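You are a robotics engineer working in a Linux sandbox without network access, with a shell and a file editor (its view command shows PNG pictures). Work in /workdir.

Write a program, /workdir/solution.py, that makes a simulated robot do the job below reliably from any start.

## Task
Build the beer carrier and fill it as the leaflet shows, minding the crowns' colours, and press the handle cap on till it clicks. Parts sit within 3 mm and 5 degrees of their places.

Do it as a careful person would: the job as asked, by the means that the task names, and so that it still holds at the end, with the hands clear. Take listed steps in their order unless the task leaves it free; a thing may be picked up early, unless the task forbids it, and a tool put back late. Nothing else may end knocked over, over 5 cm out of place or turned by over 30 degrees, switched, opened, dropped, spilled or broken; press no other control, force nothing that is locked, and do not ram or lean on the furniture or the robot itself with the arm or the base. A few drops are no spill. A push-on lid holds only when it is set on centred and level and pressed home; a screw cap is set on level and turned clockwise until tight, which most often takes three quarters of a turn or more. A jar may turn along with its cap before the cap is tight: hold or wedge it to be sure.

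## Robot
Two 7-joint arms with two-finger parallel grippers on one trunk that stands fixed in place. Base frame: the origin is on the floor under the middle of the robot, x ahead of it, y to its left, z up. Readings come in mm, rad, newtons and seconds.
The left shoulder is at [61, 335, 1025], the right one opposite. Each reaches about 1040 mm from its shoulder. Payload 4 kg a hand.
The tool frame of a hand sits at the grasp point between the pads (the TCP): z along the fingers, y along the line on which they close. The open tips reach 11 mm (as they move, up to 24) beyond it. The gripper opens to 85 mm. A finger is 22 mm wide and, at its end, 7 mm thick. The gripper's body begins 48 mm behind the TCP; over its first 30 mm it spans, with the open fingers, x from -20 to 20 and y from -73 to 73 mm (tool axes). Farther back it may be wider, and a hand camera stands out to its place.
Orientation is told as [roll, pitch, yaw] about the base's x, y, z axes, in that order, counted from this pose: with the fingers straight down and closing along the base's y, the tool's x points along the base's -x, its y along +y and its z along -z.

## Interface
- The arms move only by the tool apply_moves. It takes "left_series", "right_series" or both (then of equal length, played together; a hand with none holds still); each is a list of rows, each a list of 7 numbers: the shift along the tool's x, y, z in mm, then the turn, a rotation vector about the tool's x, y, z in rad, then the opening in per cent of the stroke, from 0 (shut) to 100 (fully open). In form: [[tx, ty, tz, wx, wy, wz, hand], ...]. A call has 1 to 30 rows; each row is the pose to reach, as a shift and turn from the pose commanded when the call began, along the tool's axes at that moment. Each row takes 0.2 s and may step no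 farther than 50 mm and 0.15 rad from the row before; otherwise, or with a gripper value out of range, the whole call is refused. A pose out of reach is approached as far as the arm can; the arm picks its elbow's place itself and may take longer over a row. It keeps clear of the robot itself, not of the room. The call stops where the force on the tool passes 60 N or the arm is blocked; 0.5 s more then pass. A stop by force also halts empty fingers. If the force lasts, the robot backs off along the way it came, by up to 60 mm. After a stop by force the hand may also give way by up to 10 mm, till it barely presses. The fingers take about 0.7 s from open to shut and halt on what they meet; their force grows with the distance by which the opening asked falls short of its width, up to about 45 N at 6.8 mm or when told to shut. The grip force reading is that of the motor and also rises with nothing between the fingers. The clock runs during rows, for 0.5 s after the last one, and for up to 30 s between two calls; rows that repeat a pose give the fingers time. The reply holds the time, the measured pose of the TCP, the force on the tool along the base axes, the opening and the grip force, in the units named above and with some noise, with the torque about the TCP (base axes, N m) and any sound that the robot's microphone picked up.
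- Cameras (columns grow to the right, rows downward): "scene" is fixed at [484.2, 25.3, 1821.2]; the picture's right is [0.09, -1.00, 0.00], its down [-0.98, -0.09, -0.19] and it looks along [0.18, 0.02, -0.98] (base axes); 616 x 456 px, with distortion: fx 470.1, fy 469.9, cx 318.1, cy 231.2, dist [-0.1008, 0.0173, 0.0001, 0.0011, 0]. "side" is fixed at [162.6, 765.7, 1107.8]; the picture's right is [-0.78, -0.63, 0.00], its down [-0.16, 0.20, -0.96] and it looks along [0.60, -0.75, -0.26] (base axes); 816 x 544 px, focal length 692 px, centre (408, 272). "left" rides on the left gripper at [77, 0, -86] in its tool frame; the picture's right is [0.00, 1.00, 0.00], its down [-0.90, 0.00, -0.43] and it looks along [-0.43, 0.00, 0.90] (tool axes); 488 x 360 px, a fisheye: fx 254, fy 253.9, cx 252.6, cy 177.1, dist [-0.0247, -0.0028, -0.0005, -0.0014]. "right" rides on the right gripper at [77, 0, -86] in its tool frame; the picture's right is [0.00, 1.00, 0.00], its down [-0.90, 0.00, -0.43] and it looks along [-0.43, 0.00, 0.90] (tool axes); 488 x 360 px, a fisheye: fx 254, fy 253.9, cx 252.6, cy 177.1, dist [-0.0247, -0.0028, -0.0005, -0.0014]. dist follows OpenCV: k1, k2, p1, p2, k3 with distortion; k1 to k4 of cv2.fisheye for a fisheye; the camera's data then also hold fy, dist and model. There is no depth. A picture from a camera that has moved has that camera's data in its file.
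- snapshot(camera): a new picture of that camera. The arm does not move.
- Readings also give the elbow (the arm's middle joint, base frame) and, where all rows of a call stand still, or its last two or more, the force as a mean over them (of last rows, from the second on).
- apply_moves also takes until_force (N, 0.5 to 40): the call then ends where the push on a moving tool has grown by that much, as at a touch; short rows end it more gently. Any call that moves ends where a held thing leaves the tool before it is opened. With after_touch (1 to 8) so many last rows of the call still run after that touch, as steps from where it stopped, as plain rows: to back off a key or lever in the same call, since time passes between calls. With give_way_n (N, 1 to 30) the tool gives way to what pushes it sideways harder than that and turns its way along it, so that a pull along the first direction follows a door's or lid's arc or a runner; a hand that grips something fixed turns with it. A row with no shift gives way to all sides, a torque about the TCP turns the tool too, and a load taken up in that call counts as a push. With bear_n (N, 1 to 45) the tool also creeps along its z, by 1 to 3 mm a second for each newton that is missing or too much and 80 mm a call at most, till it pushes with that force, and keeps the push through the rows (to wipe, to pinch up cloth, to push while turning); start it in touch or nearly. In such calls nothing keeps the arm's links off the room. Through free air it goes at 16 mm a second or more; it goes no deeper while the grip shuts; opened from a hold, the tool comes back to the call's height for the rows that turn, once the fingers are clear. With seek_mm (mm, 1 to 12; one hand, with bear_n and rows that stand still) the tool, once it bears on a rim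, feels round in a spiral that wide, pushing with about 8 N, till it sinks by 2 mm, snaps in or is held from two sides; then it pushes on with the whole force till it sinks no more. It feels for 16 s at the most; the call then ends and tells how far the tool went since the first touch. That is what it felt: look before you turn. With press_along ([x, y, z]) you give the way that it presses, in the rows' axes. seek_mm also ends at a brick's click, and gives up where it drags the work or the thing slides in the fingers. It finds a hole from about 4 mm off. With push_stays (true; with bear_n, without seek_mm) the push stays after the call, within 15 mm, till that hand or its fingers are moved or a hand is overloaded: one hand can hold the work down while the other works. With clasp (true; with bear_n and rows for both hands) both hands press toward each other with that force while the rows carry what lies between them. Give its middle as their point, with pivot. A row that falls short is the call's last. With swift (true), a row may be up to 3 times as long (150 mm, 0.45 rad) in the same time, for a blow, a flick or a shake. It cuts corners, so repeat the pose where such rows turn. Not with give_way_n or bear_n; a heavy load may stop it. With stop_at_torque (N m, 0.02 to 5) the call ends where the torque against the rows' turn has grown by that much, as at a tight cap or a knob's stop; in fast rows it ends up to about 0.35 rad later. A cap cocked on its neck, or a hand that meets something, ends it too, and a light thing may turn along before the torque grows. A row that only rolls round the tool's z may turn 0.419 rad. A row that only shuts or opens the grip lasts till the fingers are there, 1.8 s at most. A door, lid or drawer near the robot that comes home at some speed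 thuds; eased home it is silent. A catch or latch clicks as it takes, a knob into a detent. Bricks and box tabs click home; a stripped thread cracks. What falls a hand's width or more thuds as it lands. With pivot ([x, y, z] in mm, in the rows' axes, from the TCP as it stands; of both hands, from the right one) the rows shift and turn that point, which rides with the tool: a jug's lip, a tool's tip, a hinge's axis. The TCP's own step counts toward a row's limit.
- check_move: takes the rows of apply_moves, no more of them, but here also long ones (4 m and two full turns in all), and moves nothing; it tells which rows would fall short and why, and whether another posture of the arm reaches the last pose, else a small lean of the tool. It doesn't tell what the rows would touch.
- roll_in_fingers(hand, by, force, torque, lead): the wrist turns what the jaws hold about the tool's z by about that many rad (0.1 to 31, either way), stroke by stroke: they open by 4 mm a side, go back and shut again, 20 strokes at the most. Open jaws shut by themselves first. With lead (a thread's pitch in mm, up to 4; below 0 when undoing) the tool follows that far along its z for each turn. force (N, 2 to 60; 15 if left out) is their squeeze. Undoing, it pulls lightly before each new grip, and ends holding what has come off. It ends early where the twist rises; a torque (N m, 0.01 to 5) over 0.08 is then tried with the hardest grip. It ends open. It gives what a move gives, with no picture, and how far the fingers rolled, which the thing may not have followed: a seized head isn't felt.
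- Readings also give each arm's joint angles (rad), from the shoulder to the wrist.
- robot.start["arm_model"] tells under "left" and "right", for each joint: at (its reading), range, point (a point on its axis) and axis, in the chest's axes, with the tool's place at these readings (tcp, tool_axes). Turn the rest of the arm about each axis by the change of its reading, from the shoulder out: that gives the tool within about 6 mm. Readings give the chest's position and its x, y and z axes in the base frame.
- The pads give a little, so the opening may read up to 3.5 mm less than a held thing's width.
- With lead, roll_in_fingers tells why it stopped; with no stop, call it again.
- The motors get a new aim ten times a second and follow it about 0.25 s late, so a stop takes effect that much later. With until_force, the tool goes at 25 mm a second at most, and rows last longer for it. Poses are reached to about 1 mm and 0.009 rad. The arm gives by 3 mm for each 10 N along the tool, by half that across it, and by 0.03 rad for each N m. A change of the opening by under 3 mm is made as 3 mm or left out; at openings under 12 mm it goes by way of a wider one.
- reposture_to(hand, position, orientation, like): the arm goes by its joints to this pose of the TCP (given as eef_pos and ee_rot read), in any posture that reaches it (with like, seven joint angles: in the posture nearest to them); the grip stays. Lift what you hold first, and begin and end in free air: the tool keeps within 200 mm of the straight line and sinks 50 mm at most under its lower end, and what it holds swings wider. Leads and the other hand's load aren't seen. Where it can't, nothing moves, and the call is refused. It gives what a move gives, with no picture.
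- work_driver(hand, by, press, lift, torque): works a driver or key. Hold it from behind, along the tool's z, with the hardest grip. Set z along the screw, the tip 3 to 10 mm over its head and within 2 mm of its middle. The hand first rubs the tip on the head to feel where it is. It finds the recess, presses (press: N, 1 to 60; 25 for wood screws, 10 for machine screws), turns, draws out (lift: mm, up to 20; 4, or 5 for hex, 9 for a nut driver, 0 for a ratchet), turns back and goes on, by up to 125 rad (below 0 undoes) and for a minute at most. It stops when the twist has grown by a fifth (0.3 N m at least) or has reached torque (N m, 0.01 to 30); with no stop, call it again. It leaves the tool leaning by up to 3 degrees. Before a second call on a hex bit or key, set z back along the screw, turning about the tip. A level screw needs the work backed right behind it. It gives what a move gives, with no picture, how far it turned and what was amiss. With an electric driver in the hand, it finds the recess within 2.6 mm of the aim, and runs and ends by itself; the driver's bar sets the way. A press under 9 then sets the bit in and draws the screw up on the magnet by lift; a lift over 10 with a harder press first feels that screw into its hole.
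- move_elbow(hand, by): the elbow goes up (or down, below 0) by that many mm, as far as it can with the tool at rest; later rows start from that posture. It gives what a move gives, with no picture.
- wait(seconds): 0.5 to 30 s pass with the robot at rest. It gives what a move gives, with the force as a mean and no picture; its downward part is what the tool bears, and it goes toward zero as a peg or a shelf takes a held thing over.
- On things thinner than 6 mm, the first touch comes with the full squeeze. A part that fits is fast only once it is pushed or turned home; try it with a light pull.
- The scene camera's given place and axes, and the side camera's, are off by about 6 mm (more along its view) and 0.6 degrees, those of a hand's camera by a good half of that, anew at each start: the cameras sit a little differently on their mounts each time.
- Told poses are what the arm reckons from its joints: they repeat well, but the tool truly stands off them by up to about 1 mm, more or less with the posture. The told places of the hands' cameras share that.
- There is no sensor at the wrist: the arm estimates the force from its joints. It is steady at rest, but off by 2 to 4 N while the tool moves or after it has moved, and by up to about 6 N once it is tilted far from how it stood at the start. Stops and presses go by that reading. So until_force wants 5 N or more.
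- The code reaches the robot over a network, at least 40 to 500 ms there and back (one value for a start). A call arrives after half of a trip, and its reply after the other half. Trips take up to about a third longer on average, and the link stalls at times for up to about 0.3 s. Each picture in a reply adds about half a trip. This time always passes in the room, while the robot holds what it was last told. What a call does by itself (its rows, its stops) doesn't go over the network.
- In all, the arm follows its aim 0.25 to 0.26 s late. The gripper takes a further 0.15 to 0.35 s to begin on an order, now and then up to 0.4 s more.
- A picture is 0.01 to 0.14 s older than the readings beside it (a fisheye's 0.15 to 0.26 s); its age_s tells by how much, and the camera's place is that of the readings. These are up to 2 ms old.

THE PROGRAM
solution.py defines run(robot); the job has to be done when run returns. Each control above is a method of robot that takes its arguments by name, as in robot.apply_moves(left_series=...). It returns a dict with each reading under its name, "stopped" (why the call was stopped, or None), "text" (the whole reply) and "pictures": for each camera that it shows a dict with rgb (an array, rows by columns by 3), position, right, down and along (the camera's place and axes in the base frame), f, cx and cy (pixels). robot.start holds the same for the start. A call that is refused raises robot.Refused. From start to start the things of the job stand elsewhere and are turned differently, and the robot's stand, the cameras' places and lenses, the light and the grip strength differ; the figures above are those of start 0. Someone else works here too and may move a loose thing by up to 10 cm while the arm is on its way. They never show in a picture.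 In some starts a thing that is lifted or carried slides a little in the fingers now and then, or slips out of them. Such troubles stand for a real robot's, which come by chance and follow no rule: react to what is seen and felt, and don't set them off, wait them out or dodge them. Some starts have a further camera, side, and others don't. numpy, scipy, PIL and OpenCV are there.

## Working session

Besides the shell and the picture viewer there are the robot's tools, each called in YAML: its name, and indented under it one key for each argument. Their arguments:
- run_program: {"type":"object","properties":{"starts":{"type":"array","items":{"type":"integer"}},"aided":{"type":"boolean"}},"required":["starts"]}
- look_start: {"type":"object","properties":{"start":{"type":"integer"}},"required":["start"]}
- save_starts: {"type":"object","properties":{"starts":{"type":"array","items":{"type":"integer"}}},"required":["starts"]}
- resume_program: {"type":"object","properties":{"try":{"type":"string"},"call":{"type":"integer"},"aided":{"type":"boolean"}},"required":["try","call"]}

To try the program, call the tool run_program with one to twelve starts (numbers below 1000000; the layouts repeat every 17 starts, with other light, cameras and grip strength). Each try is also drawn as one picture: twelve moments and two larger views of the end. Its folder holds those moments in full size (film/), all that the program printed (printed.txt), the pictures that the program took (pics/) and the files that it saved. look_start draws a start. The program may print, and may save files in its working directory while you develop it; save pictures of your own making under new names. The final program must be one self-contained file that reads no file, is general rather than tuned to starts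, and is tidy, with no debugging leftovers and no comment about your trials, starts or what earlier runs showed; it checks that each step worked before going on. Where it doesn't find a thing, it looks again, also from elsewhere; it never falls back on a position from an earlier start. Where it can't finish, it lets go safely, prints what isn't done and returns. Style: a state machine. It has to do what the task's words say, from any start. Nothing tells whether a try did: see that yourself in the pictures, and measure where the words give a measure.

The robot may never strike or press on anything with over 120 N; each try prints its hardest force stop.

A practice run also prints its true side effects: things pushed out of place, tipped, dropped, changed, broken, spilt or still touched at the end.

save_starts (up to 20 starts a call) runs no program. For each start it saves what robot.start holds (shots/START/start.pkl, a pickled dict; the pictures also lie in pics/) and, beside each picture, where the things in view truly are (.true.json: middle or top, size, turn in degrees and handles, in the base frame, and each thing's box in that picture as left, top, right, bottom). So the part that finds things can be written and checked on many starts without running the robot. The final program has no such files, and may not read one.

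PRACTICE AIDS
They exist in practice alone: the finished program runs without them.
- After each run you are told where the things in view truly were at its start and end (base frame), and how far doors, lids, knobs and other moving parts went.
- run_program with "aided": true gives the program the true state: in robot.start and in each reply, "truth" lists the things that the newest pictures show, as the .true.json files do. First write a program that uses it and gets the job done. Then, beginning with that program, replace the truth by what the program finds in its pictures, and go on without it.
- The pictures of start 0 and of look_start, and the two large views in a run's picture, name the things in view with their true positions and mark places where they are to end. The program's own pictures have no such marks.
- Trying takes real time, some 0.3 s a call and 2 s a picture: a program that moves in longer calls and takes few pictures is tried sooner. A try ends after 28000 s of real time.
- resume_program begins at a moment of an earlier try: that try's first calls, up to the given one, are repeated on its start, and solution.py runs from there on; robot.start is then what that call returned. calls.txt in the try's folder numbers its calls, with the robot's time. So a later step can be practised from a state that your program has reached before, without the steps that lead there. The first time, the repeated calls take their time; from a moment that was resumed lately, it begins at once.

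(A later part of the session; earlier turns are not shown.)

```bash
cd /workdir; cat solution.py; ls dev; wc -l dev/p*_*.py; cat dev/lg.sh; cat dev/harness.py
```

```text
import sys; sys.path.insert(0,'/workdir/dev')
import harness
def run(robot): harness.go(robot)
__pycache__
dry.py
ed.py
ex.py
ex2.py
ex3.py
fake.py
fc.py
fv.py
geo.py
harness.py
kin.py
layouts.pkl
lg.sh
lib.py
lm.py
log.pkl
m1.py
m2.py
m3.py
m4.py
m5.py
m6.py
m7.py
m8.py
mont.py
mounts0.pkl
mounts5.pkl
old
ortho.py
p0_head.py
p1_geometry.py
p2_solids.py
p3_models.py
p4_fitting.py
p5_arms.py
p6_kit.py
p7_scene.py
p8_job.py
pfit.py
t1.py
t2.py
t3.py
t4.py
t5.py
t6.py
t7.py
t8.py
t9.py
   14 dev/p0_head.py
  147 dev/p1_geometry.py
  255 dev/p2_solids.py
  104 dev/p3_models.py
  224 dev/p4_fitting.py
  409 dev/p5_arms.py
   88 dev/p6_kit.py
  134 dev/p7_scene.py
  519 dev/p8_job.py
 1894 total
#!/bin/bash
# lg.sh run : troubles and last state of each start
for d in /workdir/runs/$1*; do echo "--- $(basename $d): $(grep -c '^  placed' $d/log.txt) placed; $(grep '^==' $d/log.txt | tail -1)"; grep -E "PRINT|TRUTH|Traceback|Error|REFUSED|^     \|" $d/log.txt | cut -c1-${2:-200} | awk '!s[$0]++' | head -${3:-14}; done
"""Development wrapper: log to a file, checkpoints, overlays."""
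import lib,time,io,traceback,sys,os
from lib import *
LOG=None
def log(*a): print(*a,file=LOG,flush=True)
class Spy:
    def __init__(s,robot,n=0): s.r=robot; s.start=robot.start; s.Refused=robot.Refused; s.n=n; s.last=robot.start; s.truth=None
    job=None
    def compare(s,truth):
        j=s.job
        if j is None or len(j.rig.things)<5 or not j.calibrated and j.state is State.SURVEY: return
        out=[]
        for t in (truth['things'] if isinstance(truth,dict) else truth):
            kind=next((k for k in ('floor','end panel','side rail','cross divider','long divider','peg','bottle','cap','handle') if k in t['name']),None)
            mine=[p for p in j.scene.things if p.name==kind]
            if not mine or 'centre' not in t: continue
            miss=min((np.array(t['centre'])-apply(p.pose,p.solid.box.mean(0)) for p in mine),key=np.linalg.norm)
            if np.linalg.norm(miss)>(3.5 if j.calibrated else 12): out.append(f"{t['name']} at {t['centre']} off {np.round(miss)} yaw {t.get('yaw')} tilt {t.get('tilt')}")
        if out and out!=s.told: log(f'  TRUTH #{s.n}',' ; '.join(out)[:400])
        s.told=out
    told=None
    def __getattr__(s,name):
        def f(**k):
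            s.n+=1
            try: r=getattr(s.r,name)(**k)
            except s.Refused as e: log(f'  #{s.n} {name} REFUSED {e}'); raise
            if r.get('truth') and name=='snapshot': s.compare(r['truth'])
            if name=='snapshot': return r
            s.last=r
            for h in [k['hand']] if 'hand' in k else [h for h in('left','right') if h+'_series' in k]:
                ex=f"rows {len(k[h+'_series'])} {np.round(k[h+'_series'][-1][:3],1)}" if name=='apply_moves' else ''
                log(f"  #{s.n} {name[:5]} {h[0]} t{r['time_s']:.0f}",np.round(r[h+'_eef_pos'],1),'F',r[h+'_wrist_force'],'M',r[h+'_moment'],'gap',round(r[h+'_finger_gap'],1),ex,{a:b for a,b in k.items() if np.isscalar(b) and a!='hand'} or '','STOP '+r['stopped'][:90] if r['stopped'] else '')
            for l in r['text'].split('\n'):
                if l.strip() and not l.startswith(('left_','right_','time_s','chest','stopped in row')) and 'allow a turn' not in l: log('     |',l[:200])
            return r
        return f
def table():
    t={k:v for k,v in vars(lib).items() if isinstance(v,(Solid,Kind))}
    return t
class P(pickle.Pickler):
    def persistent_id(s,o):
        if isinstance(o,Spy): return 'robot'
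        if isinstance(o,(Solid,Kind)):
            for k,v in s.t.items():
                if v is o: return k
def dump(o,path):
    with open(path,'wb') as f: p=P(f); p.t=table(); p.dump(o)
def load(path,robot=None):
    class U(pickle.Unpickler):
        def persistent_load(s,k): return robot if k=='robot' else getattr(lib,k)
    with open(path,'rb') as f: return U(f).load()
def slim(views):
    for v in views: v.__dict__.pop('ridges',None)
View.__getstate__=lambda s:{k:(v.astype(np.uint8) if k=='image' else v) for k,v in s.__dict__.items() if k not in('linear','ridges')}
def _set(s,d): s.__dict__.update(d); s.image=s.image.astype(np.float32); s.linear=(s.image/255)**GAMMA
View.__setstate__=_set
Solid.__getstate__=lambda s:{k:v for k,v in s.__dict__.items() if k not in('edges','skin')}
def strip(job):
    job.rig.reading={k:v for k,v in job.rig.reading.items() if k not in('pictures',)}
def fmt(six): return f'[{six[0]:.1f} {six[1]:.1f} {six[2]:.1f} | '+' '.join(f'{np.degrees(a):.1f}' for a in six[3:])+']'
def go(robot,resume=None,until=None):
    global LOG
    LOG=open('log.txt','w'); os.makedirs('ck',exist_ok=True); os.makedirs('fit',exist_ok=True)
    spy=Spy(robot)
    if resume:
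        job=load(f'/workdir/runs/{resume[0]}/ck/{resume[1]:04d}.pkl',spy); spy.n=resume[1]
        old=job.steps; job.steps=leaflet_steps()
        for a,b in zip(old,job.steps): b.part=a.part
        if job.plan and job.plan.step in old: job.plan=job.plan._replace(step=job.steps[old.index(job.plan.step)])
        fresh=Job.__new__(Job)
        try:
            robot.start.setdefault('arm_model',pickle.load(open('/workdir/shots/0/start.pkl','rb'))['arm_model'])
            Job.__init__(fresh,spy)
            for o,n in((job,fresh),(job.scene,fresh.scene),(job.rig,fresh.rig),(job.rig.left,fresh.rig.left),(job.rig.right,fresh.rig.right)):
                for k,v in vars(n).items(): vars(o).setdefault(k,v)
        except Exception as e: log('no defaults',e)
    else: job=Job(spy)
    spy.job=job
    follow=Scene.follow; count=[0]
    def spy_follow(sc,views,*bases,**k):
        count[0]+=1; tag=f'{spy.n:04d}_{count[0]}'; strip(job); dump((sc,views,bases,k),f'fit/{tag}.pkl'); before=[b.pose for b in bases]; t=time.process_time()
        try: return follow(sc,views,*bases,**k)
        finally:
            log(f'  FIT {tag}',' ; '.join(f'{b.name} moved {fmt(offset(p@b.pivot,b.pose@b.pivot))} '+' '.join('%.2f/%d'%agreement([v],b.family,sc.things) for v in views) for b,p in zip(bases,before)),f'cpu {time.process_time()-t:.1f}')
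    Scene.follow=spy_follow
    short=Job.short_of_seat
    def spy_short(s): r=short(s); log('  short',r); return r
    Job.short_of_seat=spy_short
    lib.print=lambda *a:(log('PRINT',*a),print(*a))
    try:
        while job.state is not State.END:
            strip(job); dump(job,f'ck/{spy.n:04d}.pkl') if not os.path.exists(f'ck/{spy.n:04d}.pkl') else None
            if until and until(job): break
            st=job.state; log(f'== {st.value} @{spy.n} t{spy.last["time_s"]:.0f}',job.plan.step.name if job.plan and st is not State.CHOOSE else '')
            job.advance()
            if st is State.CHOOSE and job.state is State.FETCH and job.plan: log('  plan',job.step.name,job.arm.name,'part',job.scene.parts.index(job.part),'grip',[g is job.plan.grip for g in job.part.kind.grips].index(True),f'cost {job.plan.cost:.1f}')
            if st is State.CALIBRATE: log('  mounts',*[fmt(offset(np.eye(4),m)) for m in job.rig.mounts.values()],'floor',show(job.scene.floor.pose))
            if st is State.INSPECT: log('  final',' '.join(f'{s.kind.name[:3]}{np.round((inverse(job.scene.floor.pose)@s.part.pose)[:3,3]-s.seat[:3,3],1)}' for s in job.steps))
            if st is State.CHECK: log('  placed',job.step.name,fmt(offset(job.scene.floor.pose@job.step.seat,job.part.pose)),'floor',show(job.scene.floor.pose))
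    except Exception:
        log(traceback.format_exc()); print(traceback.format_exc()[-600:])
    print('done',sum(s.part is not None for s in job.steps),'of',len(job.steps))
    return job
```

```bash
cd /workdir; cat dev/p8_job.py
```

```text
# ----------------------------------------------------------------------------
# The job as a state machine
# ----------------------------------------------------------------------------

Plan = collections.namedtuple("Plan", "cost arm part grip step margin")
MOST_TRIES = 6


class State(enum.Enum):
    """Each state is carried out by the job's method of that name, which returns the next state."""

    SURVEY = "survey"
    SET_FLOOR = "set_floor"
    CALIBRATE = "calibrate"
    READ_CROWNS = "read_crowns"
    CHOOSE = "choose"
    FETCH = "fetch"
    CARRY = "carry"
    ALIGN = "align"
    SLIDE_ON = "slide_on"
    LOWER = "lower"
    THREAD = "thread"
    PRESS_CAP = "press_cap"
    PUSH_CAP = "push_cap"
    RELEASE = "release"
    CHECK = "check"
    REGRIP = "regrip"
    BACK_OUT = "back_out"
    SEARCH = "search"
    FINISH = "finish"
    INSPECT = "inspect"
    END = "end"


class Job:
    def __init__(self, robot):
        self.rig = Rig(robot)
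        self.scene = Scene(self.rig)
        self.steps = leaflet_steps()
        self.state = State.SURVEY
        self.plan = self.pressing = self.lost = None
        self.calibrated = self.crowns_read = False
        self.tries = 0

    def run(self):
        while self.state is not State.END:
            self.advance()

    def advance(self):
        try:
            self.state = getattr(self, self.state.value)()
        except Trouble as trouble:
            self.state = self.recover(trouble)

    def recover(self, trouble):
        print(f"{self.state.value}: {trouble}")
        self.tries += 1
        if self.tries >= MOST_TRIES or isinstance(trouble, Slipped) or self.state in (State.FINISH, State.PRESS_CAP, State.PUSH_CAP, State.INSPECT):
            return State.END
        if isinstance(trouble, Lost) and trouble.thing.anchor not in (arm.hand for arm in self.rig.arms):
            self.lost = trouble.thing
            return State.SEARCH
        if self.state in (State.SURVEY, State.SET_FLOOR, State.SEARCH, State.CHECK):
            return self.state
        if self.state in (State.ALIGN, State.SLIDE_ON, State.LOWER, State.THREAD):
            return State.BACK_OUT
        return self.resume()

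    def note(self, remark, following):
        print(f"{self.state.value}: {remark}")
        self.tries += 1
        return following if self.tries < MOST_TRIES else State.END

    def resume(self):
        """The state with which the job goes on."""
        if not self.calibrated:
            return State.CALIBRATE
        if not self.crowns_read:
            return State.READ_CROWNS
        return State.CARRY if self.plan and self.arm.held is self.part and self.step.part is None else State.CHOOSE

    # -- getting about --

    def bring(self, arm, ways, gap=None, spare=(), margin=2.0):
        """Take the arm to the beginning of the best way, the other arm making room if need be."""
        best = next(arm.options(ways, gap, spare, margin, alone=True), None)
        if best is None:
            raise NoWay(f"the {arm.name} arm can't get there")
        try:
            arm.travel([ways[best[1]]], gap, spare, margin, thorough=False)
            return best[1]
        except NoWay:
            if not self.busy(arm.other):
                self.park(arm.other)
            return arm.travel(ways, gap, spare, margin)

    def busy(self, arm):
        """Whether the arm holds a part in its seat."""
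        return any(step.part is arm.held is not None for step in self.steps)

    def park(self, arm):
        self.stop_pressing(arm)
        slants = [arm.tool] if arm.held else [hand_pose((0, 0, 0), *slant) for slant in ((0, 20), (90, 0), (-90, 0), (180, -10))]
        arm.travel([(cost, [pose((x, arm.side * y, 1100), slant[:3, :3])])
                    for cost, x, y in ((0, 370, 430), (1, 470, 470), (1, 560, 500)) for slant in slants], margin=12)

    def viewpoints(self, target, distance, azimuth, tilt):
        return [(abs(aside) / 25 + abs(slant) / 25 + further / 100,
                 [looking(target, distance + further, azimuth + aside, min(tilt + slant, 85))])
                for aside in (0, -15, 15, -30, 30) for slant in (0, -15, 15) for further in (0, 50, 110)]

    def look(self, arm, target, distance, azimuth, tilt):
        self.stop_pressing(arm)
        self.bring(arm, self.viewpoints(target, distance, azimuth, tilt), margin=12)
        return self.rig.view(arm)

    def press_floor(self, arm):
        """Hold the floor down with the shut fingertips."""
        if self.pressing is None:
            floor = self.scene.floor
            arm.open_to(0)
            touches = [(abs(tilt - 55) / 30 + abs(azimuth) / 40,
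                        floor.pose @ hand_pose((-10, 0, FLOOR_TOP + tip_reach(90 - tilt)), azimuth, tilt))
                       for tilt in (55, 65, 45) for azimuth in (0, 15, -15)]
            ways = [(cost, [shift(z=25) @ touch, shift(z=3) @ touch]) for cost, touch in touches]
            above = ways[arm.travel(ways, spare=[floor])][1][0]
            self.scene.follow([self.rig.view(arm)], floor)
            self.pressing = arm
            arm.line(shift(z=-19) @ above, until_force=15)
            arm.line(shift(z=-30) @ above, step=2)
            if arm.tool[2, 3] < above[2, 3] - 28:
                raise Lost(floor)

    def stop_pressing(self, arm):
        if self.pressing is arm:
            self.pressing = None
            arm.line(shift(z=30) @ arm.aim)

    # -- finding the kit --

    def overview(self, arm):
        """A picture from well above everything, from another place at each try."""
        self.stop_pressing(arm)
        again = self.tries % 3
        place = (480 - 25 * again, arm.side * (190 + 45 * again), 1045 + 25 * again)
        self.bring(arm, [(0, [hand_pose(place, -8 * again * arm.side, 42)])], margin=10)
        return self.rig.view(arm)

    def survey(self):
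        scene = self.scene
        left, right = [self.overview(arm) for arm in self.rig.arms]
        for base, views, yaws, corners in (
                (scene.rack, [left], range(-16, 17, 4), ((580, 220), (840, 460))),
                (scene.mat, [right], range(-16, 17, 4), ((580, -400), (840, -160))),
                (scene.floor, [left, right], range(-45, 46, 5), ((560, -100), (820, 160)))):
            if not any(scene.find(view, base, [upright((0, 0, TABLE_Z), yaw) for yaw in yaws], corners) for view in views):
                raise Trouble(f"the {base.name} is not in sight")
        scene.settle([left], [scene.rack])
        scene.settle([right], [scene.mat])
        scene.calibrate([left, right], scene.rack.family + scene.mat.family)
        self.rig.things = [scene.table, scene.leaflet] + scene.things
        return State.SET_FLOOR

    def search(self):
        """Look for a thing that somebody has moved."""
        scene, thing = self.scene, self.lost
        middle = thing.pose[:2, 3]
        stances = [shift(z=thing.pose[2, 3]) @ turn("z", yaw) @ pose(rotation=thing.pose[:3, :3]) for yaw in range(-45, 46, 5)]
        for arm in sorted(self.rig.arms, key=lambda arm: -arm.side * middle[1]):
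            if arm.held is None and scene.find(self.overview(arm), thing, stances, (middle - 125, middle + 125)):
                break
        else:
            raise Trouble(f"the {thing.name} is not in sight")
        astray = offset(self.bench(), scene.floor.pose)
        if not scene.floor.riders and (np.linalg.norm(astray[:2]) > 6 or abs(astray[5]) > 0.06):
            return State.SET_FLOOR
        return self.resume()

    def bench(self):
        """Where both arms reach the carrier best: between rack and mat, level with their near parts."""
        left, right = apply(self.scene.rack.pose, (-100, -135, 0)), apply(self.scene.mat.pose, (-104, 135, 0))
        return shift(right[0], (left[1] + right[1]) / 2 - 5, TABLE_Z)

    def set_floor(self):
        floor, bench = self.scene.floor, self.bench()
        ways = [(grip.cost, [floor.pose @ end @ grip.tool @ shift(z=-55), floor.pose @ end @ grip.tool, bench @ end @ grip.tool,
                             bench @ end @ grip.tool @ shift(z=-55)]) for end in HALF_TURNS for grip in FLOORS.grips]
        for arm in self.rig.arms:
            if arm.held is not None:
                self.park(arm)
        choices = [(best[0], best[1], arm) for arm in self.rig.arms if arm.held is None
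                   for best in itertools.islice(arm.options(ways, 50, [floor], 3.0, alone=True), 1)]
        if not choices:
            raise NoWay("no tenon of the floor can be gripped")
        _, index, arm = min(choices, key=lambda choice: choice[0])
        grip = inverse(floor.pose) @ ways[index][1][1]
        arm.open_to(50)
        self.bring(arm, [ways[index]], spare=[floor])
        self.scene.follow([self.rig.view(arm)], floor)
        self.close_on(arm, floor.pose @ grip, 30)
        arm.line(bench @ grip, step=8, until_force=25)
        floor.put(level(arm.tool @ inverse(grip), bench))
        arm.open_to(50)
        arm.line(arm.aim @ shift(z=-55))
        self.scene.follow([self.rig.view(arm)], floor)
        return self.resume()

    def calibrate(self):
        scene, views = self.scene, []
        middle = apply(scene.floor.pose, (20, 0, FLOOR_TOP))
        for arm, tray in ((self.rig.right, scene.mat), (self.rig.left, scene.rack)):
            arm.open_to(85)
            for target, distance, azimuth, tilt in (
                    (middle, 250, 50 * arm.side, 35), (middle, 220, 0, 72), (middle, 240, -60 * arm.side, 50),
                    ((middle + 2 * tray.pose[:3, 3]) / 3 + (30, 0, 30), 400, 0, 45)):
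                views.append(self.look(arm, target, distance, azimuth, tilt))
                before = scene.floor.pose
                scene.follow(views[-1:], scene.floor)
                if len(views) > 1 and np.linalg.norm((scene.floor.pose - before)[:3, 3]) > 12:
                    raise Lost(scene.floor)
                for view in views[:-1]:
                    view.pose = scene.floor.pose @ inverse(before) @ view.pose
                scene.calibrate(views, [scene.floor])
        scene.adopt(views)
        self.calibrated, self.tries = True, 0
        return State.READ_CROWNS

    def read_crowns(self):
        scene, views = self.scene, []
        bottles = [part for part in scene.parts if part.kind is BOTTLES]
        for azimuth, tilt in ((-30, 35), (0, 50), (30, 35), (-70, 20)):
            views.append(self.look(self.rig.right, apply(scene.mat.pose, (64, 0, 170)), 260, azimuth, tilt))
            scene.follow(views[-1:], scene.mat)
            for bottle in bottles:
                bottle.colour = scene.crown_colour(views, bottle)
            if collections.Counter(bottle.colour for bottle in bottles) == {"yellow": 2, "black": 2, "red": 2}:
                self.crowns_read = True
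                return State.CHOOSE
        raise Trouble("the crowns' colours are not clear")

    # -- one part after the other --

    @property
    def arm(self):
        return self.plan.arm

    @property
    def part(self):
        return self.plan.part

    @property
    def step(self):
        return self.plan.step

    def ways_in(self, step, hold):
        """The hand's ways to the step's seat and back out, one for each symmetry of the part."""
        ways = []
        for symmetry in step.kind.symmetries:
            poses = [self.scene.floor.pose @ place @ symmetry @ inverse(hold) for place in step.way]
            ways.append((0, poses + [poses[-1] @ shift(z=-45)]))
        return ways

    def ways_from(self, part, grip):
        """The hand's ways to the part and up with it, one for each of its symmetries."""
        grasps = [part.pose @ symmetry @ grip.tool for symmetry in part.kind.symmetries]
        return [(0, [grasp @ shift(z=-50), grasp, shift(z=part.kind.lift) @ grasp]) for grasp in grasps]

    def plan_for(self, step, parts, margin):
        """The best arm, part and grip that serve both for taking the part and for putting it in."""
        plans = []
        for arm, grip in itertools.product([arm for arm in self.rig.arms if arm.name in step.hands], step.kind.grips):
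            gap = grip.width + step.kind.slack
            for part in parts:
                for cost, _, posture in itertools.islice(arm.options(self.ways_from(part, grip), gap, [part], margin, True), 1):
                    rest = arm.options(self.ways_in(step, inverse(grip.tool)), gap, [part], margin, True, posture)
                    plans += [Plan(grip.cost + cost + more, arm, part, grip, step, margin)
                              for more, _, _ in itertools.islice(rest, 1)]
        return min(plans, key=lambda plan: plan.cost, default=None)

    def plan_regrip(self, step, parts, margin):
        """A plan that stands a part on the table behind the carrier, from where it can be taken as the step needs."""
        for y, yaw in itertools.product((0, -35, 35), (90, 65, 115)):
            stop = Step(f"{step.name}, stood on the table", step.kind, ("left", "right"), upright((140, y, 0), yaw), shift(z=25))
            stand_in = Part(step.kind, None, self.scene.floor.pose @ stop.seat)
            plan = self.plan_for(step, [stand_in], margin) and self.plan_for(stop, parts, margin)
            if plan:
                return plan
        return None

    def choose(self):
        step = next((step for step in self.steps if step.part is None), None)
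        if step is None:
            return State.FINISH
        fitted = [each.part for each in self.steps]
        parts = [part for part in self.scene.parts if part.kind is step.kind and part.colour == step.colour and part not in fitted]
        for margin in (2.5, 0.5, -1.0):
            self.plan = self.plan_for(step, parts, margin) or step.kind is PEGS and self.plan_regrip(step, parts, margin)
            if self.plan:
                return State.FETCH
        raise NoWay(f"there is no way to fit the {step.name}")

    def close_on(self, arm, grasp, width):
        """Go in round a thing and shut the fingers on it."""
        if not arm.line(grasp @ shift(z=-40), grasp, step=6, until_force=12):
            arm.line(arm.aim @ shift(z=-40))
            raise Trouble("the fingers met something on their way in")
        gap = arm.gap
        arm.open_to(0)
        if abs(arm.gap - width) > 3.5:
            arm.open_to(gap)
            arm.line(arm.aim @ shift(z=-40))
            raise Trouble("the fingers did not shut on what they should")

    def take(self):
        arm, part, grip = self.arm, self.part, self.plan.grip
        self.close_on(arm, part.pose @ grip.tool, grip.width)
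        slide = offset(np.eye(4), inverse(arm.tool) @ part.pose @ grip.tool) * (1, 0, 1, 0, 1, 0)
        part.rest_on(arm.hand, nudge(slide) @ inverse(grip.tool), IN_HAND, grip.tool)
        part.pose, arm.held, arm.width = part.expected, part, arm.gap

    def fetch(self):
        arm, part, grip = self.arm, self.part, self.plan.grip
        self.stop_pressing(arm)
        arm.open_to(grip.width + part.kind.slack)
        part.relabel(part.kind.symmetries[self.bring(arm, self.ways_from(part, grip), None, [part], self.plan.margin - 0.5)])
        views = [self.rig.view(arm)]
        self.scene.follow(views, part.anchor or part)
        if self.scene.match(views, [part]) < 0.3:
            raise Lost(part)
        self.take()
        if not arm.line(shift(z=part.kind.lift) @ arm.aim, step=8, until_force=30):
            raise Trouble(f"the {part.name} does not come up")
        return State.CARRY

    def carry(self):
        index = self.bring(self.arm, self.ways_in(self.step, self.part.seat), margin=self.plan.margin - 1 - self.tries)
        self.part.relabel(inverse(self.part.kind.symmetries[index]))
        return State.ALIGN

    def hand_at(self, place):
        """The hand's pose that puts its part at a place in the floor's frame."""
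        return self.scene.floor.pose @ place @ inverse(self.part.seat)

    def post_helper(self, target=None):
        """Bring the other hand to where it holds the floor, or where it sees the part and its seat."""
        helper, kind, floor = self.arm.other, self.step.kind, self.scene.floor
        if kind is PANELS:
            self.press_floor(helper)
        elif helper.held is None:
            self.stop_pressing(helper)
            helper.open_to(85)
            x, y, z = self.step.seat[:3, 3]
            middle, distance, azimuth, tilt = {
                "peg": ((x, y, 30), 190, 12 * np.sign(-y), 75), "bottle": ((x, y / 2, 140), 290, -30, 80),
                "handle": ((0, 90, HANDLE_Z), 190, 20, 70),
                "cross divider": ((0, y, 110), 240, 42, 70)}.get(kind.name, ((0, 0, 100), 240, 15, 75))
            azimuth += heading(floor.pose) + (0, -20, 20)[self.tries % 3]
            with contextlib.suppress(NoWay):
                helper.travel(self.viewpoints(apply(floor.pose, target or middle), distance, azimuth, tilt), margin=15)

    def watch(self):
        """Bring the carrier and the held part up to date from both hands' pictures."""
        self.scene.follow([self.rig.view(arm) for arm in self.rig.arms], self.scene.floor, self.part)

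    def align(self):
        arm, way = self.arm, self.step.way
        self.post_helper()
        for place in way[:-1]:
            if place is way[0] or place is way[-2] and self.step.kind in (LONG_DIVIDERS, BOTTLES):
                self.watch()
            if not arm.line(self.hand_at(place), step=5, until_force=10) and place is way[0]:
                raise Trouble(f"the {self.part.name} met something on its way")
        return {"end panel": State.SLIDE_ON, "handle": State.THREAD, "cap": State.PRESS_CAP}.get(self.part.name, State.LOWER)

    def short_of_seat(self):
        return apply(inverse(self.scene.floor.pose), self.part.pose[:3, 3]) - self.step.seat[:3, 3]

    def slide_on(self):
        arm, seat = self.arm, self.step.seat
        outward = np.sign(seat[1, 3])
        arm.line(self.hand_at(shift(0, 42 * outward, -3.5) @ seat), step=1.0, until_force=8)
        height = self.short_of_seat()[2]
        if abs(height) > 2.2:
            raise Trouble("the end panel does not meet the table where it should")
        arm.line(self.hand_at(shift(0, 41 * outward, height + 0.2) @ seat))
        arm.line(self.hand_at(shift(0, -8 * outward, height + 0.2) @ seat), step=2.5, until_force=10)
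        if self.short_of_seat()[1] * outward > 0:
            raise Trouble("the end panel does not slide home")
        arm.line(self.hand_at(shift(0, -1.5 * outward, height + 0.2) @ seat), step=2)
        return State.RELEASE

    def lower(self):
        self.arm.line(self.hand_at(shift(z=-3.5) @ self.step.seat), step=2.5, until_force=10)
        if self.short_of_seat()[2] > 6.0:
            raise Trouble(f"the {self.part.name} does not go down into its seat")
        return State.RELEASE

    def thread(self):
        arm, seat = self.arm, self.step.seat
        for out in (42, 0):
            arm.line(self.hand_at(shift(y=out) @ seat), step=4, until_force=9)
            if self.short_of_seat()[1] > out + 2.5:
                raise Trouble("the handle does not go through")
            if out:
                self.post_helper((0, -80, HANDLE_Z))
                self.watch()
                arm.line(self.hand_at(shift(y=out) @ seat))
        self.step.part, self.tries = self.part, 0
        return State.CHOOSE

    def squeeze(self, overtravel):
        """Press towards the handle bit by bit till the cap snaps; tells whether it did.

        The hand on the knob makes up for its own give, and so keeps the handle still."""
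        arm, backer, snaps = self.arm, self.arm.other, self.rig.snaps
        inward, held_at = self.scene.floor.pose[:3, 1], backer.tool[:3, 3]
        home = (self.hand_at(self.step.seat))[:3, 3]
        arm.line(self.hand_at(shift(y=-3) @ self.step.seat), step=1.5, until_force=8)
        for _ in range(30):
            if self.rig.snaps > snaps or abs(arm.force @ inward) > 50 or (arm.tool[:3, 3] - home) @ inward > overtravel:
                break
            give = (backer.tool[:3, 3] - held_at) @ inward
            self.rig.together({arm: shift(*2.5 * inward) @ arm.aim, backer: shift(*-(give + 0.8) * inward) @ backer.aim})
        self.rig.together({each: shift(*((each.tool - each.aim)[:3, 3] @ inward) * inward) @ each.aim for each in self.rig.arms})
        return self.rig.snaps > snaps

    def press_cap(self):
        if self.squeeze(5.5):
            return State.RELEASE
        return self.note("the cap has not clicked", State.PUSH_CAP)

    def push_cap(self):
        """The grip was too weak for the cap: push it home with the shut fingertips."""
        arm, cap = self.arm, self.part
        arm.held = None
        arm.open_to(self.plan.grip.width + cap.kind.slack)
        arm.line(arm.aim @ shift(z=-35), step=8)
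        arm.open_to(0)
        cap.seat = shift(z=tip_reach(0) + 11.5 + cap.solid.box[1, 2]) @ pose(rotation=cap.seat[:3, :3])
        arm.line(self.hand_at(shift(y=-10) @ self.step.seat), step=2, until_force=8)
        snapped = self.squeeze(6.0)
        arm.line(arm.aim @ shift(z=-25), step=8)
        cap.rest_on(self.scene.floor, self.step.seat, FITTED).put(self.scene.floor.pose @ self.step.seat)
        if not snapped:
            raise Trouble("the cap does not click")
        return State.CHECK

    def release(self):
        arm, part = self.arm, self.part
        arm.held = None
        part.rest_on(self.scene.floor, self.step.seat, FITTED)
        part.pose = part.expected
        arm.open_to(self.plan.grip.width + part.kind.slack)
        arm.line(arm.aim @ shift(z=-45), step=8)
        return State.CHECK

    def check(self):
        """Measure the part by itself against the carrier."""
        scene, part, step = self.scene, self.part, self.step
        if self.tries:
            self.post_helper()
        views = [self.rig.view(arm) for arm in self.rig.arms]
        part.rest_on(None, scene.floor.pose @ step.seat, (3, 3, 3, 0.015, 0.015, 0.015))
        part.put(part.seat)
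        try:
            scene.follow(views, scene.floor, part)
        except Lost:
            raise Trouble(f"the {step.name} does not show in its place")
        miss = offset(scene.floor.pose @ step.seat, part.pose)
        if np.linalg.norm(miss[:3]) > part.kind.leeway:
            return self.note(f"the {step.name} sits {np.linalg.norm(miss[:3]):.1f} mm off", State.REGRIP)
        if step in self.steps:
            step.part = part.rest_on(scene.floor, step.seat, STANDING if part.kind is BOTTLES else FITTED)
        else:
            part.rest_on(None, level(part.pose, scene.floor.pose @ step.seat), (2, 2, 0.3, 0.002, 0.002, 0.05))
        self.tries = 0
        return State.CHOOSE

    def regrip(self):
        """Take hold of the part again where it is, to put it in anew."""
        self.take()
        return State.BACK_OUT

    def back_out(self):
        """Take the part back along its way, to try again."""
        way = [self.hand_at(place) for place in self.step.way]
        gaps = [min(np.linalg.norm((t - self.arm.aim)[:3, 3]) for t in [a] + stations([a, b], 1.0)) for a, b in zip(way, way[1:])]
        self.arm.line(*way[int(np.argmin(gaps))::-1], step=5, until_force=25)
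        return State.ALIGN

    def finish(self):
        """Let go of the handle, with its knob against the end panel."""
        for arm, step in itertools.product(self.rig.arms, self.steps):
            if arm.held is step.part:
                arm.line(self.scene.floor.pose @ step.seat @ inverse(step.part.seat), step=1.0, until_force=10)
                arm.held = None
                step.part.rest_on(self.scene.floor, step.seat, FITTED).put(self.scene.floor.pose @ step.seat)
                arm.open_to(arm.gap + step.kind.slack)
                arm.line(arm.aim @ shift(z=-45), step=8)
        return State.INSPECT

    def inspect(self):
        """Look the carrier over from both sides, and take the hands away."""
        scene = self.scene
        for arm in self.rig.arms:
            arm.open_to(85)
        views = [self.look(arm, apply(scene.floor.pose, (0, 40 * arm.side, 140)), 330, -28 * arm.side, 62) for arm in self.rig.arms]
        scene.follow(views, scene.floor)
        for step in self.steps:
            share, count = agreement(views, [step.part], scene.things)
            if count > 20 and share < 0.35:
                print(f"The {step.name} does not show in its place.")
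        for arm in self.rig.arms:
            self.park(arm)
        return State.END


def run(robot):
    Job(robot).run()
```

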